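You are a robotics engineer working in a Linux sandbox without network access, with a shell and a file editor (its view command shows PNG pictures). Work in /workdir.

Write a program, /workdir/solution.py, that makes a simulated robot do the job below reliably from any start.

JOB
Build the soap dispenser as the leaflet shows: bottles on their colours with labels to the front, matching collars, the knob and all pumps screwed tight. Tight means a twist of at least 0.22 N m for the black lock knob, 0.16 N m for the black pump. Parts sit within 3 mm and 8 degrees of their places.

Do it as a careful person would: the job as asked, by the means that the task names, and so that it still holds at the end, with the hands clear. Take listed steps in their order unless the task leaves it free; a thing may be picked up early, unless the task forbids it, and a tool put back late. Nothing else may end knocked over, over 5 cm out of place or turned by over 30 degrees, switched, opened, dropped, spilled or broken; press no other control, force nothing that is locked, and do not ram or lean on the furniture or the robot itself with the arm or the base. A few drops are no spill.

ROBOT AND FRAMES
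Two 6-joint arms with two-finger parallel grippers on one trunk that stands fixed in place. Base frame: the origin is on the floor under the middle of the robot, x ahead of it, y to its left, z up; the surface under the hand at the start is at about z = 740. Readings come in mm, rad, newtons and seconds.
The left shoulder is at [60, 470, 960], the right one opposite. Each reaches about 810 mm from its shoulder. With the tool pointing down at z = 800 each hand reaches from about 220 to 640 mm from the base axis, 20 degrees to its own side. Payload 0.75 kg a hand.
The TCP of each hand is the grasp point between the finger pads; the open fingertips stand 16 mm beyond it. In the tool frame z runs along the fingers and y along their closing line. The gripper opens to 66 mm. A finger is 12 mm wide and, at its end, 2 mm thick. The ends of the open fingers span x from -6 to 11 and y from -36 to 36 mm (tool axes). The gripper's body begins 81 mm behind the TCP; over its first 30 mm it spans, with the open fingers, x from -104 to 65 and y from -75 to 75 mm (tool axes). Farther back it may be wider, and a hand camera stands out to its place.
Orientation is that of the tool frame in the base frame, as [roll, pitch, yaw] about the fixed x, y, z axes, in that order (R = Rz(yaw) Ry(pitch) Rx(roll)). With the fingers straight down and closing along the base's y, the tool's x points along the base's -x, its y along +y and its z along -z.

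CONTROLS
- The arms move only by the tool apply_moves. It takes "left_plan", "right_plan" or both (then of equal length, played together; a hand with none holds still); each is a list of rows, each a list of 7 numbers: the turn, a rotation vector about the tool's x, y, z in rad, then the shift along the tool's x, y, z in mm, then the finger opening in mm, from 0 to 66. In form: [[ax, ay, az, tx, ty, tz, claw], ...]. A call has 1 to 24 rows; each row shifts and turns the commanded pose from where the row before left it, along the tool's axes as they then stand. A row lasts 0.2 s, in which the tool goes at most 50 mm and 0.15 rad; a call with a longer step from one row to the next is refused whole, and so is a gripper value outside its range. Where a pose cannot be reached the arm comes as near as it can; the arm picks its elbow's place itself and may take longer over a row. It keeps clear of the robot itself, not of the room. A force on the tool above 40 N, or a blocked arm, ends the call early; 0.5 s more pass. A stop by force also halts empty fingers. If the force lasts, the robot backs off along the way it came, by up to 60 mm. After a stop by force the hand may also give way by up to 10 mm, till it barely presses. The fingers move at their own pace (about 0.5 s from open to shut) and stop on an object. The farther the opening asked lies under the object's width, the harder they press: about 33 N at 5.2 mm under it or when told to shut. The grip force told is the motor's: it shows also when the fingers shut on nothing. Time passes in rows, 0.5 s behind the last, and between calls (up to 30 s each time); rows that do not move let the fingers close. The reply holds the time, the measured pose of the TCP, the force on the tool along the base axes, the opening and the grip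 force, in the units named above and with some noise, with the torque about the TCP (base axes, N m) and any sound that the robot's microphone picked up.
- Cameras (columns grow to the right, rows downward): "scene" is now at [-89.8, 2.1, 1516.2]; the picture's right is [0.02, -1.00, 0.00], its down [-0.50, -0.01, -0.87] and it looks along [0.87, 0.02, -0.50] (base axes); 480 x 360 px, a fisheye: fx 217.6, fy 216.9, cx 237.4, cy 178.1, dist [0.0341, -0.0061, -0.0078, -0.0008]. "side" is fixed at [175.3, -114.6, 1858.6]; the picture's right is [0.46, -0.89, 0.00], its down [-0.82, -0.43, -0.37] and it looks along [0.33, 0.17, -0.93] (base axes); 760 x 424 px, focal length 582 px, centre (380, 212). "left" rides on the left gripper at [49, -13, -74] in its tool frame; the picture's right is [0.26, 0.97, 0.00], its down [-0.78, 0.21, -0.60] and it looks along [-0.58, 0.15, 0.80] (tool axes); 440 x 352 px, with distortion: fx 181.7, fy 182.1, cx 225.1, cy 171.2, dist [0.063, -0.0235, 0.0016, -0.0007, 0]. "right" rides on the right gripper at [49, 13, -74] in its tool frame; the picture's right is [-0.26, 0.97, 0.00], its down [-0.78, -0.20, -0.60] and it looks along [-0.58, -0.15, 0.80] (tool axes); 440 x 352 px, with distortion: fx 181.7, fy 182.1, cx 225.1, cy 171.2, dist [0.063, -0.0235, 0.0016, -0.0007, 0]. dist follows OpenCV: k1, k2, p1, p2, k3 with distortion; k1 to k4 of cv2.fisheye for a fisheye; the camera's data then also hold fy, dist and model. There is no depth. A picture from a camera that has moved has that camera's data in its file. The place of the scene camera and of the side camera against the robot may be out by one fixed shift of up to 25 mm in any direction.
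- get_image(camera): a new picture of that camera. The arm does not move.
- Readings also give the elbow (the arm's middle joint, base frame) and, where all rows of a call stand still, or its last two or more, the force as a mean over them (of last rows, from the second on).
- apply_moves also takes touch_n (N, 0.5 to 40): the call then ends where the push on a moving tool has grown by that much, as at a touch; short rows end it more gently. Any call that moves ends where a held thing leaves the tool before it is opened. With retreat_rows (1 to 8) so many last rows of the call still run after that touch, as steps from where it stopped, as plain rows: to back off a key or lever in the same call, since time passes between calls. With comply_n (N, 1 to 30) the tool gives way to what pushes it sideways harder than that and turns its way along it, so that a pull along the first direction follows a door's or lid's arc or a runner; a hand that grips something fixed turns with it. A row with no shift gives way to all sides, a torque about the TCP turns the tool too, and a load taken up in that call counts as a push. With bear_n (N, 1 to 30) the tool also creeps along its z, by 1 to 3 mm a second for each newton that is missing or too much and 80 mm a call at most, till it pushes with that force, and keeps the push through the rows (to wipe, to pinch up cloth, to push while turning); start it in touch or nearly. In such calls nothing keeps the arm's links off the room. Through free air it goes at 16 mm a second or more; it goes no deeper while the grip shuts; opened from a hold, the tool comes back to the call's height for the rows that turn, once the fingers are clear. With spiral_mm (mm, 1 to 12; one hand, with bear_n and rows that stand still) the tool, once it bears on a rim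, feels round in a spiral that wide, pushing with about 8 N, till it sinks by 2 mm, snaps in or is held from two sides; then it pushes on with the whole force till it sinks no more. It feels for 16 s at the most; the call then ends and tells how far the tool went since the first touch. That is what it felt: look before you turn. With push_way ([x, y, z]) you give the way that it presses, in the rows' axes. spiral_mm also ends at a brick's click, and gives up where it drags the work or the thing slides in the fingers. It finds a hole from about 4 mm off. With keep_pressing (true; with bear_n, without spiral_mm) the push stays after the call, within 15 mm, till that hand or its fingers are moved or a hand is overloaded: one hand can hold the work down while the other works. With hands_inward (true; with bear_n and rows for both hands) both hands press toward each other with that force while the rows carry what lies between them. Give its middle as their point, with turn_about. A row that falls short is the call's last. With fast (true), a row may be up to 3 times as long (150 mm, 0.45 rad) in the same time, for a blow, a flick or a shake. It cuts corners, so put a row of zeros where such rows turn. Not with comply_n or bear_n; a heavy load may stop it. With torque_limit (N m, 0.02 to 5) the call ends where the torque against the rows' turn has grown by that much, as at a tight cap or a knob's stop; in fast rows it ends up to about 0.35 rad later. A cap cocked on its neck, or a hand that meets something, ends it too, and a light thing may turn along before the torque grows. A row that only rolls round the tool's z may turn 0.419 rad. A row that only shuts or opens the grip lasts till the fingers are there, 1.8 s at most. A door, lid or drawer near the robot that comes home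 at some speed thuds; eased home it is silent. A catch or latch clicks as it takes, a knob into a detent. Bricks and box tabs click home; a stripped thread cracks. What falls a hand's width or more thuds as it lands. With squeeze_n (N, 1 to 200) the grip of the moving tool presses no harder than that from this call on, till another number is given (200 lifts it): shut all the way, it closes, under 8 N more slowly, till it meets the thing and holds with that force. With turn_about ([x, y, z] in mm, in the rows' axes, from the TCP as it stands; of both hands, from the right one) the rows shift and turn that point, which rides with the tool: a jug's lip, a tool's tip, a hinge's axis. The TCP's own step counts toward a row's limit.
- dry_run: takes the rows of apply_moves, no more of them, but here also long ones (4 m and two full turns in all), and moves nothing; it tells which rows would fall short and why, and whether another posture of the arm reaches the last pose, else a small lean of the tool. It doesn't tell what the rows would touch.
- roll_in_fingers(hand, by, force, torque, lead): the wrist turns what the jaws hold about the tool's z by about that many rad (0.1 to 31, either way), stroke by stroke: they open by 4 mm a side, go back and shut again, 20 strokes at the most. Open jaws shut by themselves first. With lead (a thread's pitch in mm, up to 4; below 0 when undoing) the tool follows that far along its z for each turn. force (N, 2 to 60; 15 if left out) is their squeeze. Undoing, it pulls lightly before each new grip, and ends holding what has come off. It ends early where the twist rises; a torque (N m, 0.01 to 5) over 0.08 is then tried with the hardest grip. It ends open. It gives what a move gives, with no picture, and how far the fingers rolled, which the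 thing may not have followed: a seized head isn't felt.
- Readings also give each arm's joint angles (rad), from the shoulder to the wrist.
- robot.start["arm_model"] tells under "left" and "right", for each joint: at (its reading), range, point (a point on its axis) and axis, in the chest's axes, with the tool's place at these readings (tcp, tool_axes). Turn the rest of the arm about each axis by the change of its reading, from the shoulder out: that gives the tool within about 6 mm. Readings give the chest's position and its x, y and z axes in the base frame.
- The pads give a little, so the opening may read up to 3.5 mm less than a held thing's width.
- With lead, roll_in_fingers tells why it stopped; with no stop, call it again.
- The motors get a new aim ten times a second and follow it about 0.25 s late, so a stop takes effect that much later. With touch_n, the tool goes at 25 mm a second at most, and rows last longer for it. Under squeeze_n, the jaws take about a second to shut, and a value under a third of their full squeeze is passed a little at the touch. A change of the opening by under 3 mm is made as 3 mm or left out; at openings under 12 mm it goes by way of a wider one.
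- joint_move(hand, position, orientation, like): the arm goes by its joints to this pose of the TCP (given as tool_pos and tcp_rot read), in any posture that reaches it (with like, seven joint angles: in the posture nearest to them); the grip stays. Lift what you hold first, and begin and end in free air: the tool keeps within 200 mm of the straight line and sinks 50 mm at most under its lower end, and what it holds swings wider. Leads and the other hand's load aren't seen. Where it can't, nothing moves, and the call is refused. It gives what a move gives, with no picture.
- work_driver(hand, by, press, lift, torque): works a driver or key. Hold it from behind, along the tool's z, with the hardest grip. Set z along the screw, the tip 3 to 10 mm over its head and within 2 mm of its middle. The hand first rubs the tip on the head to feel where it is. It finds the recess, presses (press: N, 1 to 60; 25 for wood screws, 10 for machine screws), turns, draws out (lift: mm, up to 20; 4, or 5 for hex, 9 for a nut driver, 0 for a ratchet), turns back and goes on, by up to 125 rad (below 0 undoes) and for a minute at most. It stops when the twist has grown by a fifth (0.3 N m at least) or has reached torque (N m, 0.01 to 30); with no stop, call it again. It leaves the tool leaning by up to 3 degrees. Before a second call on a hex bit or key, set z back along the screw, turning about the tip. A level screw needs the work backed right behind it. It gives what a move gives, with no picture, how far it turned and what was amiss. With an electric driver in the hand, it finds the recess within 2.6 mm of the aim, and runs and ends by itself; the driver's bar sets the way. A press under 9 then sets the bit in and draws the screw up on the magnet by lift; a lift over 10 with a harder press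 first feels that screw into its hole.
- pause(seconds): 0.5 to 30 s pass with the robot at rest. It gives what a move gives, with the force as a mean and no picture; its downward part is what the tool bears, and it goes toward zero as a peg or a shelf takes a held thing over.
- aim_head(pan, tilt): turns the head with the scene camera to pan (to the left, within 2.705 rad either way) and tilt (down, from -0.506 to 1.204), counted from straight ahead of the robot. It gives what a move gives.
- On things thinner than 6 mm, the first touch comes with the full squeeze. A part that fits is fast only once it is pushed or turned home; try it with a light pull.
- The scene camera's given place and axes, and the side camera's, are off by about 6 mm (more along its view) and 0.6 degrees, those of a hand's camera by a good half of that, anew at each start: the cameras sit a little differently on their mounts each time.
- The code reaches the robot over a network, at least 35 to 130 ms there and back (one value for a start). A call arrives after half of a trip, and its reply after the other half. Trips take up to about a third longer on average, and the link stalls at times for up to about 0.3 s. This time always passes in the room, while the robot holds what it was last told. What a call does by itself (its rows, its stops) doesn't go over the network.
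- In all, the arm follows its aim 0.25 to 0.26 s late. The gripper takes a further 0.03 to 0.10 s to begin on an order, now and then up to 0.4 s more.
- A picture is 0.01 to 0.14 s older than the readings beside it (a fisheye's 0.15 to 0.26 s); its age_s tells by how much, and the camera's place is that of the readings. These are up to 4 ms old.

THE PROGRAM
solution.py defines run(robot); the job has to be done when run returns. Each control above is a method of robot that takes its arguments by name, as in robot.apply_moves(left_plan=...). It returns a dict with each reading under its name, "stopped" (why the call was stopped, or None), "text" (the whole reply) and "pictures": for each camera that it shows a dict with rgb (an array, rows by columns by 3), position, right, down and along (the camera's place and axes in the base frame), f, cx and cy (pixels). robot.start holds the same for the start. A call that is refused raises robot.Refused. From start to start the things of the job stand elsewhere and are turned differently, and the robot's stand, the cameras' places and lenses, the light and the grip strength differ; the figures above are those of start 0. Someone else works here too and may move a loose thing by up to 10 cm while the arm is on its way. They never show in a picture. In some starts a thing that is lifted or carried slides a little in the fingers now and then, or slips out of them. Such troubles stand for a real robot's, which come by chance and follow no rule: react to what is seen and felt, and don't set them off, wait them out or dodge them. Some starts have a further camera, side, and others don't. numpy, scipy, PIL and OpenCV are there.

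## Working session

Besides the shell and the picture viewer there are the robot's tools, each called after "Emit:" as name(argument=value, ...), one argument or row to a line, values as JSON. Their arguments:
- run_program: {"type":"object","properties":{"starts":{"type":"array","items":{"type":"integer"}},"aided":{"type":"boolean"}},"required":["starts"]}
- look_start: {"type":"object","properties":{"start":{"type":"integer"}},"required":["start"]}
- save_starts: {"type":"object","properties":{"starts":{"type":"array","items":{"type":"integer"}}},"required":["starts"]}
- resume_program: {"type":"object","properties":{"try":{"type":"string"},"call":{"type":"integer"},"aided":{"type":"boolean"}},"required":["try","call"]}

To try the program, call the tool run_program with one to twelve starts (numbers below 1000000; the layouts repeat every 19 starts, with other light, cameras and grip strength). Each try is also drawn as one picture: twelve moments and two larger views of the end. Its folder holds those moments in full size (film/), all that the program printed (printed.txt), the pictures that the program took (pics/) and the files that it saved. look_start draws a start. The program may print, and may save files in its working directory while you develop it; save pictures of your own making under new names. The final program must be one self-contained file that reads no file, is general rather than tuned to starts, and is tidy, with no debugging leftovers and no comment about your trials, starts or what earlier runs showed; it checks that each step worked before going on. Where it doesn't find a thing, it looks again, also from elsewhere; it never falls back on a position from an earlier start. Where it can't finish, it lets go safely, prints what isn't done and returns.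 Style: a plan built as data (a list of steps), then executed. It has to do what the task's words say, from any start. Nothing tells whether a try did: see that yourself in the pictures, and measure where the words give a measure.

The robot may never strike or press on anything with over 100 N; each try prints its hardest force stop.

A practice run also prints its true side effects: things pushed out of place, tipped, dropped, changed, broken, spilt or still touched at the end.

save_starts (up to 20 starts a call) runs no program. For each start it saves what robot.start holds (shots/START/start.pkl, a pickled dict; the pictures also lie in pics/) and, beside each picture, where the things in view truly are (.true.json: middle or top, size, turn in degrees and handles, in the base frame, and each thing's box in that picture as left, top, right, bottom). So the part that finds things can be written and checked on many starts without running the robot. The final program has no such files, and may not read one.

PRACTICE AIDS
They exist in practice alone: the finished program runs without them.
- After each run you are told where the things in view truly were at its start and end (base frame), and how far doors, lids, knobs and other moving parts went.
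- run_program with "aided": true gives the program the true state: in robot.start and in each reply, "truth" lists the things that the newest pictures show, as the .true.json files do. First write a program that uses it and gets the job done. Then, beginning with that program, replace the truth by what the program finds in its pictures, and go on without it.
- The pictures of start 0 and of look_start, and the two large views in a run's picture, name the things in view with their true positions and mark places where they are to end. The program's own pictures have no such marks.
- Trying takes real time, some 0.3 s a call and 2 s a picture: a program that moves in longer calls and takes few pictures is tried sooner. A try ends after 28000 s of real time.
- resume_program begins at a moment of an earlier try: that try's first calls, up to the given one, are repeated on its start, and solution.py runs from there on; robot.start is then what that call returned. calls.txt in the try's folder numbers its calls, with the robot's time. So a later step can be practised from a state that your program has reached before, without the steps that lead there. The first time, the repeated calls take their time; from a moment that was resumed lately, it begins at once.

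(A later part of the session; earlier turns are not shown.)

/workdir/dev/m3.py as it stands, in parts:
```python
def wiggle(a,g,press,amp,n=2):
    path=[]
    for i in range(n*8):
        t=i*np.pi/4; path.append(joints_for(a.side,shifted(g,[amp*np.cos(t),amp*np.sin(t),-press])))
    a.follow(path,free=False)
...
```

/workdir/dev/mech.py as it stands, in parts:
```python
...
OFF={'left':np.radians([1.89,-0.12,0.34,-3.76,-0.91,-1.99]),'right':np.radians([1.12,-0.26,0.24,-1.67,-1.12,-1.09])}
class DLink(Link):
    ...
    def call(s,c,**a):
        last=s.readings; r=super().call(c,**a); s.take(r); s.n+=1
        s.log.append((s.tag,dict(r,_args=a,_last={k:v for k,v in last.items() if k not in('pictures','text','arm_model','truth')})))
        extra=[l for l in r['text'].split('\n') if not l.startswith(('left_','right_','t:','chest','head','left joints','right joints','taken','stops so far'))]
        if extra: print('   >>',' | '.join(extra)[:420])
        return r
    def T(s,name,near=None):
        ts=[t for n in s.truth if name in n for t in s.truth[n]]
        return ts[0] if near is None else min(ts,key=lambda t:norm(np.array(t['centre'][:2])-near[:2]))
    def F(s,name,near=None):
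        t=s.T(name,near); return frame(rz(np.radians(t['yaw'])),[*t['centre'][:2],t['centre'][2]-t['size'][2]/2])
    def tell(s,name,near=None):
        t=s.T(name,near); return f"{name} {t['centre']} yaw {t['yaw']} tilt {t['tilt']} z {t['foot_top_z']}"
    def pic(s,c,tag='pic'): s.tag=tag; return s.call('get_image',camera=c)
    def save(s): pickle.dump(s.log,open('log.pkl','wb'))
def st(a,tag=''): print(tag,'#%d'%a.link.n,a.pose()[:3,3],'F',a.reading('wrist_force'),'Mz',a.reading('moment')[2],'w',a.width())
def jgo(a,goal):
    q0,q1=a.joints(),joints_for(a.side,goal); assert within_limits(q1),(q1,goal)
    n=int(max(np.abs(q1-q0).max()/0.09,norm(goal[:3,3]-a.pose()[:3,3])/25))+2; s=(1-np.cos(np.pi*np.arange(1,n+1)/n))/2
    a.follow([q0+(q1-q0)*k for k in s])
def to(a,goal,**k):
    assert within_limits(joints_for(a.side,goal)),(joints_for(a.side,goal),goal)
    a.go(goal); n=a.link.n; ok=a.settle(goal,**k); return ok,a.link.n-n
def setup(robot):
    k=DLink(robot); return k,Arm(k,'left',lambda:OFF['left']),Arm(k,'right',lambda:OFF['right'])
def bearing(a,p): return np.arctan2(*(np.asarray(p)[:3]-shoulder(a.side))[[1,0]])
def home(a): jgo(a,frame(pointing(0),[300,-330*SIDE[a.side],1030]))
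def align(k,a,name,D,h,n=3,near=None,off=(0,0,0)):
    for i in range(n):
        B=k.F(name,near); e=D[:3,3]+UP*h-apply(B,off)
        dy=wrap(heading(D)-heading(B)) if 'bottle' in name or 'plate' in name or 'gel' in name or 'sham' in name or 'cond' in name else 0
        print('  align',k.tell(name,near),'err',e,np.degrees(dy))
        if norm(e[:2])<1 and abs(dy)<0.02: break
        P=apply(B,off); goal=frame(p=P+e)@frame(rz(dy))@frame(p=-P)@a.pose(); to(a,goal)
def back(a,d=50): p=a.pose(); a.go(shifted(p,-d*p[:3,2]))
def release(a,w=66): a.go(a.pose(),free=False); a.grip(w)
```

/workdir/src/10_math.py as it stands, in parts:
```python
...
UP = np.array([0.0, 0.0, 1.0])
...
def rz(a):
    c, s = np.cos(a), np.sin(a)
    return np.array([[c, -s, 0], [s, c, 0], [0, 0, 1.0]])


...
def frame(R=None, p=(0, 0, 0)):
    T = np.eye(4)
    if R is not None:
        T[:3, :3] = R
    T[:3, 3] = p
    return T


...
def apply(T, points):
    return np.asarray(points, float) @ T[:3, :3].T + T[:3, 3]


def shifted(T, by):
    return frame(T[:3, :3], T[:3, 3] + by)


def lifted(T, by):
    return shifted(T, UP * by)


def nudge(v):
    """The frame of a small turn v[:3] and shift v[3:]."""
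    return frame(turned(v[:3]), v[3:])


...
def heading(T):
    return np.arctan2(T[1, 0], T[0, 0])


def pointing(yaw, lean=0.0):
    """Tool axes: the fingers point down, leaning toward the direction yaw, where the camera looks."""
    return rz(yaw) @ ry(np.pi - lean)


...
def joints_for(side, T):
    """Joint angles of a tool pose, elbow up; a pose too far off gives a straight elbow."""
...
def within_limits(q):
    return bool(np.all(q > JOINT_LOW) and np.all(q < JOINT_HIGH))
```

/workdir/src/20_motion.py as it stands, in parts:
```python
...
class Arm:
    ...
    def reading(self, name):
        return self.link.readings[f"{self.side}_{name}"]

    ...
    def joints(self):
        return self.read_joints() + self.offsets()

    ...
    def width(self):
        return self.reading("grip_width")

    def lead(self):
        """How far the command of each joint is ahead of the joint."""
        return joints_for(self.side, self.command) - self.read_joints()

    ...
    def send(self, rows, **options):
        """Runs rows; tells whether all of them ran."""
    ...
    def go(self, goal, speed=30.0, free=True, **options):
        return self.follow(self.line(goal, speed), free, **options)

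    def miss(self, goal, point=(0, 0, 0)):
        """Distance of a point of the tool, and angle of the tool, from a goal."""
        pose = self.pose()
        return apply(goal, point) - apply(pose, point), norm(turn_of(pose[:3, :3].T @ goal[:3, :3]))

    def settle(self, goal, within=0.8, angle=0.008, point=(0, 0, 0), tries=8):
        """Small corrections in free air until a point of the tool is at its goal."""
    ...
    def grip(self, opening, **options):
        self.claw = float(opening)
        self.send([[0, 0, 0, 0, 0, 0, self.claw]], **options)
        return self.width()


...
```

```bash
cd /workdir; cat runs/$(ls runs | tail -1)/printed.txt | cut -c1-220
```

```text
0 miss [0.  0.3 1.3] w 26.5 F [-7.8, -11.7, 0.3] M [49. 16.  5.] knob [416.0, -25.0, 870.0] yaw 106.0 tilt 0 z [861.0, 880.0] stand [377.0, -28.0, 804.0] yaw -85.0 tilt 0 z [74 8 288.4
1 miss [-1.  -0.5  0.7] w 26.5 F [-4.7, -7.4, 0.1] M [41.  9.  6.] knob [416.0, -25.0, 870.0] yaw 16.0 tilt 0 z [861.0, 879.0] stand [377.0, -28.0, 804.0] yaw -85.0 tilt 0 z [74 12 298.4
2 miss [2.9 1.1 0.5] w 26.5 F [-8.9, -12.3, 4.2] M [41. 13.  1.] knob [416.0, -25.0, 870.0] yaw -71.0 tilt 0 z [860.0, 879.0] stand [377.0, -28.0, 804.0] yaw -85.0 tilt 0 z [74 16 307.0
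3 miss [-1.7 -0.   3.4] w 26.5 F [-3.5, -4.2, 1.7] M [54.  2.  6.] knob [416.0, -25.0, 869.0] yaw -162.0 tilt 0 z [860.0, 879.0] stand [377.0, -28.0, 804.0] yaw -85.0 tilt 0 z [74 20 316.4
4 miss [  9.8 -12.9   1.4] w 21.8 F [2.0, -1.6, -0.2] M [38.  0.  2.] knob [412.0, -40.0, 869.0] yaw 158.0 tilt 0 z [860.0, 879.0] stand [373.0, -41.0, 804.0] yaw -88.0 tilt 0 z [74 24 325.6
5 miss [ 7.7 -2.4  1.5] w 20.7 F [-3.4, -4.7, 2.6] M [33. -4. -1.] knob [412.0, -42.0, 869.0] yaw 67.0 tilt 0 z [860.0, 878.0] stand [373.0, -42.0, 804.0] yaw -89.0 tilt 0 z [74 28 334.7
6 miss [ 6.6 -3.1  5.4] w 20.3 F [-8.1, -10.2, 1.2] M [46. -1. 14.] knob [412.0, -47.0, 869.0] yaw -25.0 tilt 0 z [859.0, 878.0] stand [373.0, -46.0, 804.0] yaw -90.0 tilt 0 z [74 32 344.1
   >> stopped in row 1 (right hand): the held thing left the tool; the commanded pose is now the measured one
7 miss [0.6 1.9 2.9] w 0.0 F [0.8, -1.3, 8.4] M [15. 13. -1.] knob [411.0, -49.0, 868.0] yaw -139.0 tilt 0 z [859.0, 878.0] stand [372.0, -48.0, 804.0] yaw -91.0 tilt 0 z [74 36 353.8
   >> stopped in row 6 (right hand): the torque grew by the amount asked; the commanded pose is now the measured one
8 miss [ 6.7 -3.2 16.7] w 16.8 F [-2.3, -2.7, -2.2] M [ 12. -23.   6.] knob [415.0, -62.0, 868.0] yaw -162.0 tilt 0 z [859.0, 877.0] stand [376.0, -59.0, 804.0] yaw -95.0 tilt 0 z [74 40 361.3
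knob [415.0, -62.0, 868.0] yaw -162.0 tilt 0 z [859.0, 877.0] stand [376.0, -59.0, 804.0] yaw -95.0 tilt 0 z [740.0, 868.0] lock plate [380.0, -58.0, 852.0] yaw -95.0 tilt 0 z [850.0, 854.0]
```

```bash
cd /workdir; cat > /tmp/a.py <<'E'
import pickle
exec(open('src/10_math.py').read())
np.set_printoptions(precision=1,suppress=True,linewidth=200)
log=pickle.load(open('runs/017_start4/log.pkl','rb'))
rp=lambda r:frame(Rotation.from_euler('xyz',r['right_tcp_rot']).as_matrix(),r['right_tool_pos'])
cmd=rp(log[0][1]['_last'])
for i,(t,r) in enumerate(log[:30]):
    if 'right_plan' not in r['_args']: continue
    for row in r['_args']['right_plan']: cmd=cmd@nudge(np.array(row[:6]))
    q=joints_for('right',rp(r))
    print(i+1,len(r['_args']['right_plan']),'pos',rp(r)[:3,3],'cmd',cmd[:3,3],'lead',(joints_for('right',cmd)-q)*1e3,'q',np.round(q,2).tolist(),'w',r['right_grip_width'],[x['centre'][:2] for x in r['truth'] if 'stand' in x['name']])
E
python3 /tmp/a.py; python3 -c "
import pickle; s=pickle.load(open('/workdir/shots/4/start.pkl','rb')); print([j['range'] for j in s['arm_model']['right']['joints']] if 'joints' in s['arm_model']['right'] else s['arm_model']['right'])"
```

```text
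3 24 pos [417.5 -28.7 913.7] cmd [418.4 -30.7 908.3] lead [-0.7  4.3  8.4 -8.4 -8.2  1. ] q [0.79, 0.66, 1.12, 0.32, 1.17, -0.91] w 42.9 [[377.0, -28.0]]
4 3 pos [417.3 -28.  914.4] cmd [419.1 -30.9 909. ] lead [ -3.5   1.5  14.   -5.6 -13.8   1. ] q [0.78, 0.66, 1.12, 0.33, 1.17, -0.98] w 42.9 [[377.0, -28.0]]
5 3 pos [419.5 -28.5 889.1] cmd [418.6 -33.4 864.1] lead [ -2.4  35.5  15.6  -5.9 -16.2   4.5] q [0.78, 0.68, 1.16, 0.34, 1.1, -1.0] w 42.9 [[377.0, -28.0]]
6 3 pos [418.8 -29.9 878.4] cmd [415.5 -33.1 854.8] lead [  4.   37.    7.4 -11.7  -6.9   3.4] q [0.78, 0.69, 1.17, 0.34, 1.09, -0.99] w 42.9 [[377.0, -28.0]]
7 1 pos [418.5 -29.8 878.2] cmd [415.5 -33.1 854.8] lead [  3.4  37.3   6.1 -11.8  -5.8   3.2] q [0.78, 0.69, 1.18, 0.34, 1.09, -0.99] w 26.5 [[377.0, -28.0]]
8 16 pos [416.6 -30.6 874.6] cmd [418.2 -32.6 857.2] lead [ -0.4  33.9  -2.5 -14.2  -7.8  -2.3] q [0.98, 0.7, 1.16, -0.28, 1.1, 1.04] w 26.5 [[377.0, -28.0]]
9 1 pos [416.7 -30.8 874.6] cmd [418.2 -32.6 857.2] lead [ -0.7  33.5  -2.  -12.1  -9.2  -6.4] q [0.98, 0.7, 1.16, -0.28, 1.1, 1.04] w 42.5 [[377.0, -28.0]]
10 12 pos [419.8 -29.1 878. ] cmd [419.7 -32.1 859.8] lead [-1.2 29.7  3.9 -6.7 -8.6 -3.8] q [0.78, 0.7, 1.16, 0.34, 1.1, -0.99] w 42.5 [[377.0, -28.0]]
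11 1 pos [418.6 -28.5 878. ] cmd [419.7 -32.1 859.8] lead [ -2.6  28.5   6.1  -8.6 -13.1   4.8] q [0.78, 0.7, 1.15, 0.34, 1.11, -1.0] w 26.5 [[377.0, -28.0]]
12 16 pos [417.3 -30.4 874.3] cmd [416.6 -34.4 856.9] lead [-0.  30.9  1.4 -9.2  2.6  1.3] q [0.98, 0.7, 1.17, -0.28, 1.09, 1.03] w 26.5 [[377.0, -28.0]]
13 1 pos [417.5 -31.3 875. ] cmd [416.6 -34.4 856.9] lead [-0.7 31.1  2.9 -3.9 -3.4  1.5] q [0.98, 0.7, 1.17, -0.29, 1.09, 1.03] w 41.7 [[377.0, -28.0]]
14 12 pos [415.9 -30.6 878.2] cmd [417.8 -33.5 860.4] lead [ -5.2  37.1 -10.3  -3.4   2.6   0.6] q [0.79, 0.69, 1.18, 0.34, 1.09, -1.0] w 41.7 [[377.0, -28.0]]
15 1 pos [418.6 -30.6 878.3] cmd [417.8 -33.5 860.4] lead [-0.5 33.  -3.7 -7.7  3.   1.7] q [0.78, 0.69, 1.18, 0.34, 1.09, -1.0] w 26.5 [[377.0, -28.0]]
16 16 pos [417.  -30.6 874.1] cmd [418.3 -33.6 852.8] lead [-2.2 41.6 -4.8 -9.5 -4.6  0.9] q [0.98, 0.7, 1.16, -0.28, 1.1, 1.04] w 26.5 [[377.0, -28.0]]
17 1 pos [418.3 -30.5 872.1] cmd [418.3 -33.6 852.8] lead [-2.3 32.9  3.8 -3.8 -9.2  0.1] q [0.98, 0.71, 1.16, -0.29, 1.1, 1.04] w 42.5 [[377.0, -28.0]]
18 12 pos [420.5 -29.6 875.3] cmd [420.1 -33.1 856.6] lead [-3.2 30.6  4.8 -1.3 -7.1 -6.8] q [0.78, 0.71, 1.15, 0.34, 1.1, -0.99] w 42.5 [[377.0, -28.0]]
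19 1 pos [419.1 -29.3 875.2] cmd [420.1 -33.1 856.6] lead [ -2.4  27.3   9.8  -9.3 -17.5   8.3] q [0.78, 0.71, 1.15, 0.34, 1.11, -1.0] w 26.5 [[377.0, -28.0]]
20 16 pos [416.8 -30.8 871.3] cmd [415.1 -36.7 848. ] lead [  0.1  40.3   3.4 -10.8   4.8  -0.4] q [0.97, 0.7, 1.17, -0.28, 1.09, 1.03] w 26.5 [[377.0, -28.0]]
21 1 pos [416.9 -31.5 869. ] cmd [415.1 -36.7 848. ] lead [ 0.2 34.2  7.2 -9.3 -0.5  5.1] q [0.97, 0.71, 1.17, -0.28, 1.09, 1.03] w 42.5 [[377.0, -28.0]]
22 12 pos [409.3 -16.6 876.4] cmd [416.3 -35.4 851. ] lead [-26.2  31.8  19.1 -21.7   6.4 -25.5] q [0.81, 0.71, 1.16, 0.36, 1.09, -0.98] w 40.2 [[377.0, -29.0]]
23 1 pos [412.1 -16.3 879. ] cmd [416.3 -35.4 851. ] lead [-22.4  31.3  27.7 -23.6   4.3   0.9] q [0.8, 0.71, 1.15, 0.36, 1.09, -1.0] w 21.8 [[375.0, -31.0]]
24 16 pos [429.3 -43.6 872.4] cmd [422.6 -47.5 850.2] lead [ 8.  32.9 12.9 -7.   3.4 -4.4] q [0.95, 0.7, 1.18, -0.3, 1.09, 1.02] w 21.8 [[373.0, -41.0]]
25 1 pos [426.1 -42.4 872.1] cmd [422.6 -47.5 850.2] lead [ 2.5 32.8 13.1 -9.3 -2.6  5.8] q [0.95, 0.7, 1.18, -0.29, 1.1, 1.01] w 41.7 [[373.0, -41.0]]
26 12 pos [411.2 -27.1 876.3] cmd [424.1 -47.7 852.9] lead [-36.1  34.    9.8 -22.2   4.4 -19.6] q [0.79, 0.69, 1.18, 0.35, 1.1, -1.0] w 41.3 [[373.0, -41.0]]
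27 1 pos [411.9 -26.5 876.3] cmd [424.1 -47.7 852.9] lead [-33.8  27.2  21.6 -27.5  -5.8   4.1] q [0.79, 0.7, 1.17, 0.35, 1.11, -1.03] w 21.1 [[373.0, -41.0]]
28 16 pos [431.1 -45.8 872.2] cmd [428.6 -50.1 848.1] lead [ 0.5 42.1  2.3 -4.4  0.8  0.2] q [0.95, 0.7, 1.18, -0.3, 1.09, 1.02] w 20.7 [[373.0, -42.0]]
29 1 pos [429.9 -46.7 867.7] cmd [428.6 -50.1 848.1] lead [ 0.  33.3  4.7 -6.4 -5.8  1.1] q [0.95, 0.71, 1.18, -0.3, 1.1, 1.02] w 41.7 [[373.0, -42.0]]
30 12 pos [412.3 -26.4 872.4] cmd [430.2 -50.8 850.3] lead [-47.3  34.6   4.1 -22.5   9.7 -21.9] q [0.79, 0.7, 1.17, 0.34, 1.09, -1.0] w 41.0 [[373.0, -42.0]]
{'at': [1.0725, 0.39026, 0.0, 1.0554, 0.00017, 1.71322, 1.06762], 'range': [[-3.05433, 3.05433], [-1.81514, 1.22173], [0.0, 0.0], [0.03491, 3.10669], [-3.05433, 3.05433], [-1.8326, 2.19911], [-3.05433, 3.05433]], 'point': [[60.0, -470.0, -48.1], [60.0, -470.0, 0.0], [60.0, -470.0, 0.0], [140.9, -321.4, 254.8], [235.7, -147.1, 279.7], [283.1, -59.9, 292.2], [282.2, -61.5, 187.5]], 'axis': [[0.0, 0.0, 1.0], [-0.8784, 0.4779, 0.0], [0.0, 0.0, 0.0], [-0.8784, 0.4779, 0.0], [0.4742, 0.8716, 0.1247], [-0.8784, 0.4779, 0.0001], [-0.0084, -0.0152, -0.9998]], 'slides': [False, False, False, False, False, False, False], 'tcp': [281.5, -62.9, 92.5], 'tool_axes': [[-1.0, -0.0041, 0.0077], [-0.0042, 0.9999, -0.0152], [-0.0076, -0.0152, -0.9999]]}
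```

```bash
cd /workdir; for r in 011_start4 014_start4 017_start4; do ls -l --time-style=full-iso runs/$r | awk '{print $7,$9}' | tr '\n' ';'; echo; ls -l --time-style=full-iso runs/$r/pics | awk '{print $7,$9}' | sed -n '2p;$p'; done
```

```text
 ;00:00:00.000000000 calls.txt;07:42:46.202293386 film;00:00:00.000000000 film.png;07:42:10.678292088 log.pkl;07:42:10.614809051 pics;07:42:10.666292088 printed.txt;07:37:24.447203248 solution.py;
00:00:00.000000000 077_scene.json
00:00:00.000000000 201_side.png
 ;00:00:00.000000000 calls.txt;08:08:32.358349897 film;00:00:00.000000000 film.png;08:07:48.826348306 log.pkl;08:07:16.831101564 pics;08:07:48.810348305 printed.txt;07:58:28.541899662 solution.py;
00:00:00.000000000 000_left.json
00:00:00.000000000 246_right.png
 ;00:00:00.000000000 calls.txt;08:25:27.674387006 film;00:00:00.000000000 film.png;08:24:19.098990312 log.pkl;08:24:19.086025902 pics;08:24:13.802384306 printed.txt;08:18:09.841961721 solution.py;
00:00:00.000000000 286_scene.json
00:00:00.000000000 333_right.png
```

```bash
cd /workdir; cat > dev/c1.py <<'E'
def run(robot):
    OFF['left']*=0; OFF['right']*=0
    k,L,R=setup(robot)
    def look(a,p,tag,h=190,yaws=(0,0.4,-0.4,0.8,-0.8)):
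        b=bearing(a,p)
        for lean in(0,0.2,0.4,0.6):
            for d in yaws:
                g=frame(pointing(b+d,lean)); g[:3,3]=np.array(p)-g[:3,2]*h+rz(b+d)@[-35,0,0]; q=joints_for(a.side,g)
                if within_limits(q) and q[2]>0.6 and g[2,3]>925 and g[0,3]<520:
                    jgo(a,g); k.pic(a.side,tag); return
    try:
        k.call('aim_head',pan=0,tilt=0.9)
        home(L); home(R); k.pic('scene','home')
        c=lambda n:np.array([*k.T(n)['centre'][:2],770.])
        look(L,c('stand'),'stand',220); look(L,c('green cond'),'bottle',220); look(L,c('orange collar'),'collar'); home(L)
        look(R,c('pump rack')+[0,0,80],'rack',150); look(R,c('knob'),'knob');look(R,c('lock plate')+[30,0,0],'plate'); look(R,c('stand'),'stand',220)
    finally: k.save()
E
cat src/10_math.py src/20_motion.py dev/mech.py dev/c1.py > solution.py
```

```text
(no output)
```

Emit:
run_program(
  starts=[0,1,3,6,12,17],
  aided=true,
)

```text
start 0: the program ran to its end; ended at 26 s after 19 calls; force stops 0; side effects: none; picture: runs/018_start0/film.png
truly, at the start (base frame, mm): dispenser stand middle [512.0, 19.0, 804.0], turned 83.0 degrees; orange shampoo bottle middle [556.0, 390.0, 803.0], turned -86.0 degrees; green conditioner bottle middle [493.0, 213.0, 803.0], turned -87.0 degrees; blue shower gel bottle middle [641.0, 324.0, 803.0], turned 127.0 degrees; lock plate middle [358.0, 0.0, 756.0], turned -94.0 degrees; orange collar middle [388.0, 288.0, 744.0], turned -49.0 degrees; green collar middle [317.0, 329.0, 744.0], turned -71.0 degrees; blue collar middle [317.0, 204.0, 744.0], turned 24.0 degrees; black lock knob middle [404.0, -207.0, 749.0], turned -93.0 degrees; black pump middle [511.0, -213.0, 754.0], turned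 -90.0 degrees; black pump middle [526.0, -326.0, 823.0], turned -76.0 degrees; black pump middle [557.0, -442.0, 758.0], turned -105.0 degrees; oak plate rest middle [337.0, 2.0, 747.0], turned -94.0 degrees
truly, at the end (base frame, mm): dispenser stand middle [512.0, 19.0, 804.0], turned 83.0 degrees; orange shampoo bottle middle [556.0, 390.0, 803.0], turned -86.0 degrees; green conditioner bottle middle [493.0, 213.0, 803.0], turned -87.0 degrees; blue shower gel bottle middle [641.0, 324.0, 803.0], turned 127.0 degrees; lock plate middle [358.0, 0.0, 756.0], turned -94.0 degrees; orange collar middle [388.0, 288.0, 744.0], turned -49.0 degrees; green collar middle [317.0, 329.0, 744.0], turned -71.0 degrees; blue collar middle [317.0, 204.0, 744.0], turned 24.0 degrees; black lock knob middle [404.0, -207.0, 749.0], turned -93.0 degrees; black pump middle [511.0, -213.0, 754.0], turned -90.0 degrees; black pump middle [526.0, -326.0, 823.0], turned -76.0 degrees; black pump middle [557.0, -442.0, 758.0], turned -105.0 degrees; oak plate rest middle [337.0, 2.0, 747.0], turned -94.0 degrees; leaflet middle [719.0, 13.0, 873.0], turned -85.0 degrees; oak pump rack middle [535.0, -323.0, 794.0], turned -82.0 degrees

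start 1: the program ran to its end; ended at 31 s after 19 calls; force stops 0; side effects: none; picture: runs/018_start1/film.png
truly, at the start (base frame, mm): dispenser stand middle [455.0, -144.0, 804.0], turned 82.0 degrees; orange shampoo bottle middle [494.0, 279.0, 803.0], turned -72.0 degrees; green conditioner bottle middle [474.0, 45.0, 803.0], turned -118.0 degrees; blue shower gel bottle middle [452.0, 187.0, 803.0], turned -90.0 degrees; lock plate middle [276.0, -158.0, 756.0], turned -93.0 degrees; orange collar middle [262.0, 116.0, 744.0], turned -96.0 degrees; green collar middle [327.0, 193.0, 744.0], turned -77.0 degrees; blue collar middle [267.0, 45.0, 744.0], turned 134.0 degrees; black lock knob middle [341.0, -369.0, 749.0], turned 110.0 degrees; black pump middle [581.0, -411.0, 823.0], turned -110.0 degrees; black pump middle [568.0, -484.0, 823.0], turned -94.0 degrees; black pump middle [534.0, -632.0, 754.0], turned -116.0 degrees; oak plate rest middle [254.0, -157.0, 747.0], turned -93.0 degrees
truly, at the end (base frame, mm): dispenser stand middle [455.0, -144.0, 804.0], turned 82.0 degrees; orange shampoo bottle middle [494.0, 279.0, 803.0], turned -72.0 degrees; green conditioner bottle middle [474.0, 45.0, 803.0], turned -118.0 degrees; blue shower gel bottle middle [452.0, 187.0, 803.0], turned -90.0 degrees; lock plate middle [276.0, -158.0, 756.0], turned -93.0 degrees; orange collar middle [262.0, 116.0, 744.0], turned -96.0 degrees; green collar middle [327.0, 193.0, 744.0], turned -77.0 degrees; blue collar middle [267.0, 45.0, 744.0], turned 134.0 degrees; black lock knob middle [341.0, -369.0, 749.0], turned 110.0 degrees; black pump middle [581.0, -411.0, 823.0], turned -110.0 degrees; black pump middle [568.0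, -484.0, 823.0], turned -94.0 degrees; black pump middle [534.0, -632.0, 754.0], turned -116.0 degrees; oak plate rest middle [254.0, -157.0, 747.0], turned -93.0 degrees; leaflet middle [726.0, -40.0, 873.0], turned -108.0 degrees; oak pump rack middle [577.0, -485.0, 794.0], turned -100.0 degrees

start 3: the program ran to its end; ended at 27 s after 19 calls; force stops 0; side effects: none; picture: runs/018_start3/film.png
truly, at the start (base frame, mm): dispenser stand middle [475.0, -101.0, 804.0], turned -106.0 degrees; orange shampoo bottle middle [454.0, 327.0, 803.0], turned -95.0 degrees; green conditioner bottle middle [528.0, 91.0, 803.0], turned -128.0 degrees; blue shower gel bottle middle [449.0, 224.0, 803.0], turned -79.0 degrees; lock plate middle [288.0, -45.0, 756.0], turned -71.0 degrees; orange collar middle [321.0, 194.0, 744.0], turned -116.0 degrees; green collar middle [334.0, 288.0, 744.0], turned -136.0 degrees; blue collar middle [411.0, 138.0, 744.0], turned -83.0 degrees; black lock knob middle [368.0, -330.0, 749.0], turned -161.0 degrees; black pump middle [522.0, -363.0, 823.0], turned -110.0 degrees; black pump middle [509.0, -436.0, 823.0], turned -94.0 degrees; black pump middle [483.0, -552.0, 754.0], turned 6.0 degrees; oak plate rest middle [267.0, -52.0, 747.0], turned -71.0 degrees; oak pump rack middle [518.0, -437.0, 794.0], turned -100.0 degrees; leaflet middle [713.0, 4.0, 873.0], turned -91.0 degrees
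truly, at the end (base frame, mm): dispenser stand middle [475.0, -101.0, 804.0], turned -106.0 degrees; orange shampoo bottle middle [454.0, 327.0, 803.0], turned -95.0 degrees; green conditioner bottle middle [528.0, 91.0, 803.0], turned -128.0 degrees; blue shower gel bottle middle [449.0, 224.0, 803.0], turned -79.0 degrees; lock plate middle [288.0, -45.0, 756.0], turned -71.0 degrees; orange collar middle [321.0, 194.0, 744.0], turned -116.0 degrees; green collar middle [334.0, 288.0, 744.0], turned -136.0 degrees; blue collar middle [411.0, 138.0, 744.0], turned -83.0 degrees; black lock knob middle [368.0, -330.0, 749.0], turned -161.0 degrees; black pump middle [522.0, -363.0, 823.0], turned -110.0 degrees; black pump middle [509.0, -436.0, 823.0], turned -94.0 degrees; black pump middle [483.0, -552.0, 754.0], turned 6.0 degrees; oak plate rest middle [267.0, -52.0, 747.0], turned -71.0 degrees; leaflet middle [713.0, 4.0, 873.0], turned -91.0 degrees; oak pump rack middle [518.0, -437.0, 794.0], turned -100.0 degrees

start 6: the program ran to its end; ended at 28 s after 19 calls; force stops 0; side effects: none; picture: runs/018_start6/film.png
truly, at the start (base frame, mm): dispenser stand middle [481.0, -41.0, 804.0], turned -98.0 degrees; orange shampoo bottle middle [592.0, 250.0, 803.0], turned 91.0 degrees; green conditioner bottle middle [503.0, 159.0, 803.0], turned -91.0 degrees; blue shower gel bottle middle [485.0, 287.0, 803.0], turned 63.0 degrees; lock plate middle [282.0, -103.0, 756.0], turned -105.0 degrees; orange collar middle [311.0, 271.0, 744.0], turned -78.0 degrees; green collar middle [385.0, 387.0, 744.0], turned -90.0 degrees; blue collar middle [351.0, 109.0, 744.0], turned -113.0 degrees; black lock knob middle [282.0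, -268.0, 749.0], turned 3.0 degrees; black pump middle [500.0, -300.0, 823.0], turned -107.0 degrees; black pump middle [490.0, -374.0, 823.0], turned -91.0 degrees; black pump middle [467.0, -513.0, 754.0], turned 8.0 degrees; oak plate rest middle [261.0, -97.0, 747.0], turned -105.0 degrees; oak pump rack middle [499.0, -374.0, 794.0], turned -97.0 degrees; leaflet middle [715.0, -144.0, 873.0], turned -86.0 degrees
truly, at the end (base frame, mm): dispenser stand middle [481.0, -41.0, 804.0], turned -98.0 degrees; orange shampoo bottle middle [592.0, 250.0, 803.0], turned 91.0 degrees; green conditioner bottle middle [503.0, 159.0, 803.0], turned -91.0 degrees; blue shower gel bottle middle [485.0, 287.0, 803.0], turned 63.0 degrees; lock plate middle [282.0, -103.0, 756.0], turned -105.0 degrees; orange collar middle [311.0, 271.0, 744.0], turned -78.0 degrees; green collar middle [385.0, 387.0, 744.0], turned -90.0 degrees; blue collar middle [351.0, 109.0, 744.0], turned -113.0 degrees; black lock knob middle [282.0, -268.0, 749.0], turned 3.0 degrees; black pump middle [500.0, -300.0, 823.0], turned -107.0 degrees; black pump middle [490.0, -374.0, 823.0], turned -91.0 degrees; black pump middle [467.0, -513.0, 754.0], turned 8.0 degrees; leaflet middle [715.0, -144.0, 873.0], turned -86.0 degrees; oak pump rack middle [499.0, -374.0, 794.0], turned -97.0 degrees

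start 12: the program ran to its end; ended at 27 s after 19 calls; force stops 0; side effects: none; picture: runs/018_start12/film.png
truly, at the start (base frame, mm): dispenser stand middle [490.0, -27.0, 804.0], turned -91.0 degrees; orange shampoo bottle middle [582.0, 419.0, 803.0], turned -86.0 degrees; green conditioner bottle middle [569.0, 165.0, 803.0], turned -122.0 degrees; blue shower gel bottle middle [520.0, 316.0, 803.0], turned -41.0 degrees; lock plate middle [324.0, 52.0, 756.0], turned -88.0 degrees; orange collar middle [319.0, 244.0, 744.0], turned -105.0 degrees; green collar middle [285.0, 340.0, 744.0], turned -86.0 degrees; blue collar middle [429.0, 220.0, 744.0], turned 78.0 degrees; black lock knob middle [304.0, -136.0, 749.0], turned -16.0 degrees; black pump middle [637.0, -264.0, 823.0], turned -127.0 degrees; black pump middle [603.0, -331.0, 823.0], turned -111.0 degrees; black pump middle [531.0, -460.0, 754.0], turned -131.0 degrees; oak plate rest middle [303.0, 51.0, 747.0], turned -88.0 degrees; oak pump rack middle [611.0, -334.0, 794.0], turned -117.0 degrees
truly, at the end (base frame, mm): dispenser stand middle [490.0, -27.0, 804.0], turned -91.0 degrees; orange shampoo bottle middle [582.0, 419.0, 803.0], turned -86.0 degrees; green conditioner bottle middle [569.0, 165.0, 803.0], turned -122.0 degrees; blue shower gel bottle middle [520.0, 316.0, 803.0], turned -41.0 degrees; lock plate middle [324.0, 52.0, 756.0], turned -88.0 degrees; orange collar middle [319.0, 244.0, 744.0], turned -105.0 degrees; green collar middle [285.0, 340.0, 744.0], turned -86.0 degrees; blue collar middle [429.0, 220.0, 744.0], turned 78.0 degrees; black lock knob middle [304.0, -136.0, 749.0], turned -16.0 degrees; black pump middle [637.0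, -264.0, 823.0], turned -127.0 degrees; black pump middle [603.0, -331.0, 823.0], turned -111.0 degrees; black pump middle [531.0, -460.0, 754.0], turned -131.0 degrees; oak plate rest middle [303.0, 51.0, 747.0], turned -88.0 degrees; oak pump rack middle [611.0, -334.0, 794.0], turned -117.0 degrees; leaflet middle [770.0, 120.0, 873.0], turned -93.0 degrees

start 17: the program ran to its end; ended at 26 s after 19 calls; force stops 0; side effects: none; picture: runs/018_start17/film.png
truly, at the start (base frame, mm): dispenser stand middle [538.0, -5.0, 804.0], turned -96.0 degrees; orange shampoo bottle middle [662.0, 314.0, 803.0], turned 70.0 degrees; green conditioner bottle middle [609.0, 211.0, 803.0], turned -110.0 degrees; blue shower gel bottle middle [505.0, 201.0, 803.0], turned -85.0 degrees; lock plate middle [368.0, 20.0, 756.0], turned -84.0 degrees; orange collar middle [404.0, 303.0, 744.0], turned -84.0 degrees; green collar middle [312.0, 268.0, 744.0], turned -119.0 degrees; blue collar middle [399.0, 188.0, 744.0], turned -43.0 degrees; black lock knob middle [411.0, -156.0, 749.0], turned -173.0 degrees; black pump middle [502.0, -224.0, 823.0], turned -95.0 degrees; black pump middle [508.0, -299.0, 823.0], turned -79.0 degrees; black pump middle [536.0, -473.0, 754.0], turned -114.0 degrees; oak plate rest middle [346.0, 18.0, 747.0], turned -84.0 degrees; oak pump rack middle [517.0, -297.0, 794.0], turned -85.0 degrees
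truly, at the end (base frame, mm): dispenser stand middle [538.0, -5.0, 804.0], turned -96.0 degrees; orange shampoo bottle middle [662.0, 314.0, 803.0], turned 70.0 degrees; green conditioner bottle middle [609.0, 211.0, 803.0], turned -110.0 degrees; blue shower gel bottle middle [505.0, 201.0, 803.0], turned -85.0 degrees; lock plate middle [368.0, 20.0, 756.0], turned -84.0 degrees; orange collar middle [404.0, 303.0, 744.0], turned -84.0 degrees; green collar middle [312.0, 268.0, 744.0], turned -119.0 degrees; blue collar middle [399.0, 188.0, 744.0], turned -43.0 degrees; black lock knob middle [411.0, -156.0, 749.0], turned -173.0 degrees; black pump middle [502.0, -224.0, 823.0], turned -95.0 degrees; black pump middle [508.0, -299.0, 823.0], turned -79.0 degrees; black pump middle [536.0, -473.0, 754.0], turned -114.0 degrees; oak plate rest middle [346.0, 18.0, 747.0], turned -84.0 degrees; oak pump rack middle [517.0, -297.0, 794.0], turned -85.0 degrees; leaflet middle [791.0, -29.0, 873.0], turned -92.0 degrees
```

```bash
cd /workdir; for r in $(ls runs | tail -6); do echo $r $(ls -l --time-style=full-iso runs/$r | awk '{print substr($7,1,8),$9}' | grep -E "film$|log.pkl|solution" | tr '\n' ';') $(tail -1 runs/$r/calls.txt); done
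```

```text
018_start0 08:28:55 film;08:28:42 log.pkl;08:27:40 solution.py; 19 26.3 s get_image
018_start1 08:30:01 film;08:29:49 log.pkl;08:28:50 solution.py; 19 30.9 s get_image
018_start12 08:29:02 film;08:28:51 log.pkl;08:27:44 solution.py; 19 27.4 s get_image
018_start17 08:29:53 film;08:29:40 log.pkl;08:28:50 solution.py; 19 25.6 s get_image
018_start3 08:29:09 film;08:28:57 log.pkl;08:27:52 solution.py; 19 27.4 s get_image
018_start6 08:29:09 film;08:28:58 log.pkl;08:27:52 solution.py; 19 27.7 s get_image
```

```bash
cd /workdir; cat > dev/m6.py <<'E'
def run(robot):
    k,L,R=setup(robot)
    try:
        k.pic('scene'); k.pic('side')
        S=k.F('stand'); a=R; a.claw=42; C=apply(S,[0,39,0]); b=bearing(a,C)
        def pose(psi,z): return frame(pointing(psi,0),[C[0],C[1],z])
        g=pose(b+2.4,k.F('knob')[2,3]+21); jgo(a,lifted(g,25)); print(to(a,g)); k.pic('right')
        roll=lambda d,n,w:[[0,0,d,0,0,0,w]]*n
        for i in range(12):
            a.grip(0); ok=a.send(roll(0.4,12,0),torque_limit=0.25)
            print(i,'w',a.width(),'F',a.reading('wrist_force'),'M',np.array(a.reading('moment'))*100,k.tell('knob'),k.tell('stand')[:40],a.pose()[:3,3],k.n,k.readings['t'])
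            if not ok: break
            a.claw=42; a.send(roll(0,2,42)+roll(-0.4,12,42))
            g=pose(b+2.4,k.F('knob')[2,3]+21)
            if abs(a.miss(g)[0][2])>1.5: a.settle(g)
        a.grip(42); print('tight',k.tell('knob')); k.pic('right'); g=pose(b+2.4,k.F('knob')[2,3]+21); jgo(a,g); a.settle(g); a.grip(0); print('calls',k.n,a.reading('finger_force'))
        for i in range(14):
            a.send(roll(0.03,2,0) if i<9 else roll(0.1,3,0)); print('  M',np.array(a.reading('moment'))*100,'lead',a.lead()*1e3,'yaw',round(np.degrees(heading(a.pose())),1),k.tell('knob')[:46],k.tell('stand')[20:42])
        a.grip(42); back(a,30); k.pic('right')
    finally: k.save()
E
cat src/10_math.py src/20_motion.py dev/mech.py dev/m6.py > solution.py
```

```text
(no output)
```

Emit:
resume_program(
  try="016_start4",
  call=246,
  aided=true,
)

```text
start 4: the program ran to its end; ended at 400 s after 82 calls; force stops 0; side effects: none; picture: runs/019_start4/film.png
truly, at the start (base frame, mm): dispenser stand middle [407.0, -18.0, 804.0], turned -85.0 degrees; orange shampoo bottle middle [326.0, 457.0, 803.0], turned -117.0 degrees; green conditioner bottle middle [448.0, 218.0, 803.0], turned -73.0 degrees; blue shower gel bottle middle [528.0, 333.0, 803.0], turned 129.0 degrees; lock plate middle [212.0, -8.0, 756.0], turned -87.0 degrees; orange collar middle [233.0, 296.0, 744.0], turned -79.0 degrees; green collar middle [377.0, 307.0, 744.0], turned -64.0 degrees; blue collar middle [274.0, 221.0, 744.0], turned -116.0 degrees; black lock knob middle [300.0, -201.0, 749.0], turned -97.0 degrees; black pump middle [411.0, -274.0, 823.0], turned -100.0 degrees; black pump middle [411.0, -348.0, 823.0], turned -84.0 degrees; black pump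 middle [411.0, -421.0, 823.0], turned -76.0 degrees; oak plate rest middle [190.0, -9.0, 747.0], turned -87.0 degrees; leaflet middle [619.0, -77.0, 873.0], turned -87.0 degrees; oak pump rack middle [420.0, -347.0, 794.0], turned -90.0 degrees
truly, at the end (base frame, mm): dispenser stand middle [380.0, -26.0, 804.0], turned -84.0 degrees; orange shampoo bottle middle [355.0, 57.0, 813.0], turned -84.0 degrees; green conditioner bottle middle [364.0, -27.0, 813.0], turned -84.0 degrees; blue shower gel bottle middle [372.0, -112.0, 813.0], turned -85.0 degrees; lock plate middle [385.0, -26.0, 852.0], turned -85.0 degrees; orange collar middle [233.0, 296.0, 744.0], turned -79.0 degrees; green collar middle [377.0, 307.0, 744.0], turned -64.0 degrees; blue collar middle [274.0, 221.0, 744.0], turned -116.0 degrees; black lock knob middle [419.0, -23.0, 863.0], turned -112.0 degrees; black pump middle [411.0, -274.0, 823.0], turned -100.0 degrees; black pump middle [411.0, -348.0, 823.0], turned -84.0 degrees; black pump middle [411.0, -421.0, 823.0], turned -76.0 degrees; leaflet middle [619.0, -77.0, 873.0], turned -87.0 degrees; oak plate rest middle [190.0, -10.0, 747.0], turned -87.0 degrees; oak pump rack middle [420.0, -347.0, 794.0], turned -90.0 degrees
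 0 z [855.0, 873.0] stand [378.0, -29.0, 804.0] yaw -85.0 ti [415.5 -21.3 875.5] 43 350.8
   >> stopped in row 12 (right hand): the torque grew by the amount asked; the commanded pose is now the measured one
7 w 23.0 F [-0.8, 2.7, 4.2] M [ 22. -23. -10.] knob [417.0, -26.0, 863.0] yaw -107.0 tilt 0 z [854.0, 873.0] stand [378.0, -29.0, 804.0] yaw -85.0 ti [407.9 -18.3 876.4] 52 363.4
tight knob [417.0, -26.0, 863.0] yaw -107.0 tilt 0 z [854.0, 873.0]
calls 65 24.2
  M [-16.  14.  18.] lead [ 15.2 -15.8  16.9  11.4  -3.9  43. ] yaw 6.9 knob [417.0, -26.0, 863.0] yaw -107.0 tilt 0 z  804.0] yaw -86.0 tilt
  M [-18.   9.   6.] lead [13.6 -7.6  1.2 12.9  5.5 27.6] yaw 2.6 knob [417.0, -26.0, 863.0] yaw -107.0 tilt 0 z  804.0] yaw -86.0 tilt
  M [-14.   1.  21.] lead [13.3 -8.6  3.2 13.4  4.1 45.3] yaw 0.2 knob [417.0, -26.0, 863.0] yaw -107.0 tilt 0 z  804.0] yaw -86.0 tilt
  M [-6. 10. 33.] lead [13.2 -6.2 -1.3 13.5  7.9 62.2] yaw -2.2 knob [417.0, -26.0, 863.0] yaw -107.0 tilt 0 z  804.0] yaw -86.0 tilt
  M [20. -5. 47.] lead [12.5 -7.3  0.7 16.   6.6 68.3] yaw -5.3 knob [417.0, -26.0, 863.0] yaw -109.0 tilt 0 z  804.0] yaw -86.0 tilt
  M [ 3. -2. 51.] lead [14.5 -7.7  1.8 11.2  6.2 80.7] yaw -8.1 knob [417.0, -26.0, 863.0] yaw -111.0 tilt 0 z  804.0] yaw -86.0 tilt
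  M [ 6. 10. 52.] lead [12.5 -8.2  3.9 16.1  3.4 78.3] yaw -11.6 knob [416.0, -26.0, 864.0] yaw -113.0 tilt 0 z  804.0] yaw -86.0 tilt
  M [ 22. -16.  40.] lead [ 14.8 -12.8  12.5  13.5  -0.6  65.8] yaw -15.9 knob [416.0, -26.0, 864.0] yaw -113.0 tilt 0 z  804.0] yaw -86.0 tilt
  M [ 29. -28.  35.] lead [ 16.  -10.4   7.3  16.    5.8  69.8] yaw -19.1 knob [417.0, -26.0, 863.0] yaw -113.0 tilt 0 z  804.0] yaw -86.0 tilt
  M [19. -8. 29.] lead [ 24.  -10.1   6.6  16.    5.1  55.8] yaw -37.6 knob [417.0, -26.0, 863.0] yaw -113.0 tilt 0 z  804.0] yaw -86.0 tilt
  M [11. -9. 10.] lead [29.9 -6.  -1.7 17.5 -0.1 37.6] yaw -56.1 knob [417.0, -26.0, 863.0] yaw -113.0 tilt 0 z  804.0] yaw -86.0 tilt
  M [  1. -12.  20.] lead [ 33.1  -4.5  -4.3  21.6 -19.5  46.9] yaw -72.9 knob [417.0, -26.0, 863.0] yaw -113.0 tilt 0 z  804.0] yaw -85.0 tilt
   >> stopped in row 3 (right hand): the held thing left the tool; the commanded pose is now the measured one
  M [ 3.  4. -1.] lead [0. 0. 0. 0. 0. 0.] yaw -85.0 knob [419.0, -23.0, 863.0] yaw -112.0 tilt 0 z  804.0] yaw -84.0 tilt
  M [ 14. -17.   9.] lead [-0.2 -0.1 -1.7 -1.  -4.6 19.6] yaw -101.1 knob [419.0, -23.0, 863.0] yaw -112.0 tilt 0 z  804.0] yaw -84.0 tilt
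```

```bash
cd /workdir; head -14 runs/$(ls runs | tail -1)/printed.txt | cut -c1-220
```

```text
(True, 7)
0 w 26.1 F [3.3, 5.4, 7.5] M [1. 8. 5.] knob [416.0, -25.0, 870.0] yaw -74.0 tilt 0 z [860.0, 879.0] stand [377.0, -29.0, 804.0] yaw -85.0 ti [415.2 -22.8 882.4] 15 295.8
1 w 26.1 F [-7.9, -8.6, -1.2] M [ 22. -28.   2.] knob [416.0, -25.0, 869.0] yaw 17.0 tilt 0 z [860.0, 878.0] stand [377.0, -29.0, 804.0] yaw -85.0 ti [415.2 -21.7 882.2] 18 303.7
2 w 26.1 F [5.9, 7.2, -0.7] M [ 2. 23.  7.] knob [416.0, -26.0, 868.0] yaw 107.0 tilt 0 z [859.0, 877.0] stand [377.0, -29.0, 804.0] yaw -85.0 ti [415.1 -21.6 878.9] 21 311.3
3 w 26.1 F [-1.0, 0.5, -1.0] M [9. 4. 6.] knob [416.0, -26.0, 867.0] yaw -164.0 tilt 0 z [858.0, 876.0] stand [377.0, -29.0, 804.0] yaw -85.0 ti [415.3 -21.1 879.4] 24 319.2
4 w 26.1 F [14.5, 16.5, 0.2] M [-19.  25.   8.] knob [416.0, -26.0, 866.0] yaw -73.0 tilt 0 z [857.0, 875.0] stand [378.0, -29.0, 804.0] yaw -85.0 ti [415.4 -23.7 877.8] 29 328.6
5 w 26.1 F [6.4, 7.5, 7.7] M [-18.  29.   1.] knob [416.0, -26.0, 865.0] yaw 17.0 tilt 0 z [856.0, 874.0] stand [378.0, -29.0, 804.0] yaw -85.0 ti [415.8 -22.1 878.2] 40 343.3
6 w 26.1 F [-0.4, 1.9, -0.3] M [-7. 26.  0.] knob [417.0, -26.0, 864.0] yaw 106.0 tilt 0 z [855.0, 873.0] stand [378.0, -29.0, 804.0] yaw -85.0 ti [415.5 -21.3 875.5] 43 350.8
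   >> stopped in row 12 (right hand): the torque grew by the amount asked; the commanded pose is now the measured one
7 w 23.0 F [-0.8, 2.7, 4.2] M [ 22. -23. -10.] knob [417.0, -26.0, 863.0] yaw -107.0 tilt 0 z [854.0, 873.0] stand [378.0, -29.0, 804.0] yaw -85.0 ti [407.9 -18.3 876.4] 52 363.4
tight knob [417.0, -26.0, 863.0] yaw -107.0 tilt 0 z [854.0, 873.0]
calls 65 24.2
  M [-16.  14.  18.] lead [ 15.2 -15.8  16.9  11.4  -3.9  43. ] yaw 6.9 knob [417.0, -26.0, 863.0] yaw -107.0 tilt 0 z  804.0] yaw -86.0 tilt
  M [-18.   9.   6.] lead [13.6 -7.6  1.2 12.9  5.5 27.6] yaw 2.6 knob [417.0, -26.0, 863.0] yaw -107.0 tilt 0 z  804.0] yaw -86.0 tilt
```

```bash
cd /workdir; cat > dev/m7.py <<'E'
def run(robot):
    k,L,R=setup(robot); R.claw=42
    try:
        k.pic('scene'); k.pic('side'); back(R,40); home(R); k.pic('side')
        S=k.F('stand'); a=L
        for name,bot,lean,err in(('blue collar','blue shower',0.5,0),('green collar','green cond',0.25,1.5),('orange collar','orange sham',0,3)):
            K=k.F(name); D=frame(p=k.F(bot)[:3,3]+[0,0,127]); b=bearing(a,D[:3,3]); b0=bearing(a,K[:3,3])+(0,1.2)[lean>0.1]
            G=lambda psi,P:frame(pointing(psi,lean),P[:3,3]+UP*(5.5+5*lean)-pointing(psi,lean)[:,2]*13)
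            g=G(b0,K); a.grip(56); jgo(a,lifted(g,170)); a.go(lifted(g,30)); print(to(a,g)); k.pic('left','pre'); a.grip(0); st(a,'grip'); a.go(lifted(g,170)); print(k.tell(name))
            jgo(a,lifted(G(b,D),20)); k.pic('left','over'); align(k,a,name,shifted(D,[0,err,0]),5); k.pic('left','near')
            g=a.pose()
            for dz in(-10,-18,-29):
                a.go(lifted(g,dz),3,free=False); st(a,'down'); print(k.tell(name))
                if a.pose()[2,3]-g[2,3]-dz>4 and dz>-25: wiggle(a,lifted(g,dz),0,2.5); st(a,'wiggle'); print(k.tell(name))
            release(a,50); a.go(lifted(a.pose(),45)); print('END',k.tell(name),k.n); k.pic('left','done')
        home(L); print('calls',k.n)
        a=R; near=np.array([411,-274.]); P=k.F('black pump',near); t=k.T('black pump',near); print(t)
        C=np.array([411,-274,848.])+rz(np.radians(t['yaw']))@[0,8.5,0]; g=frame(pointing(np.radians(t['yaw']+90),0.0),C+UP*20); a.grip(50); jgo(a,lifted(g,70)); k.pic('right','above'); print(to(a,g)); k.pic('right','pre'); a.grip(0); st(a,'grip'); a.go(lifted(g,135),15); k.pic('right','held'); print(k.tell('black pump',near))
        D=k.F('blue shower')[:3,3]+[0,0,127]; g=frame(pointing(0.3),D+UP*(94+20+12)); jgo(a,g); print(to(a,g)); k.pic('right','over'); k.pic('side'); print(k.tell('black pump',D))
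        g=lifted(g,-100); print(to(a,g));  k.pic('right','near'); print(k.tell('black pump',D),'calls',k.n)
        for dz in(-8,-14,-20,-28):
            a.go(lifted(g,dz),3,free=False); st(a,'down'); print(k.tell('black pump',D))
        k.pic('right','down'); print('calls',k.n)
        for i in range(12):
            ok=a.send([[0,0,0.2,0,0,0.1,0]]*2,torque_limit=0.2); print('  M',np.array(a.reading('moment'))*100,a.pose()[:3,3],k.tell('black pump',D))
            if a.joints()[5]>2.6: break
        print('calls',k.n)
    finally: k.save()
E
python3 - <<'E'
s=open('/workdir/dev/m3.py').read()
open('/workdir/dev/mech.py','a').write(s[:s.index('def run')])
E
cat src/10_math.py src/20_motion.py dev/mech.py dev/m7.py > solution.py
```

```text
(no output)
```

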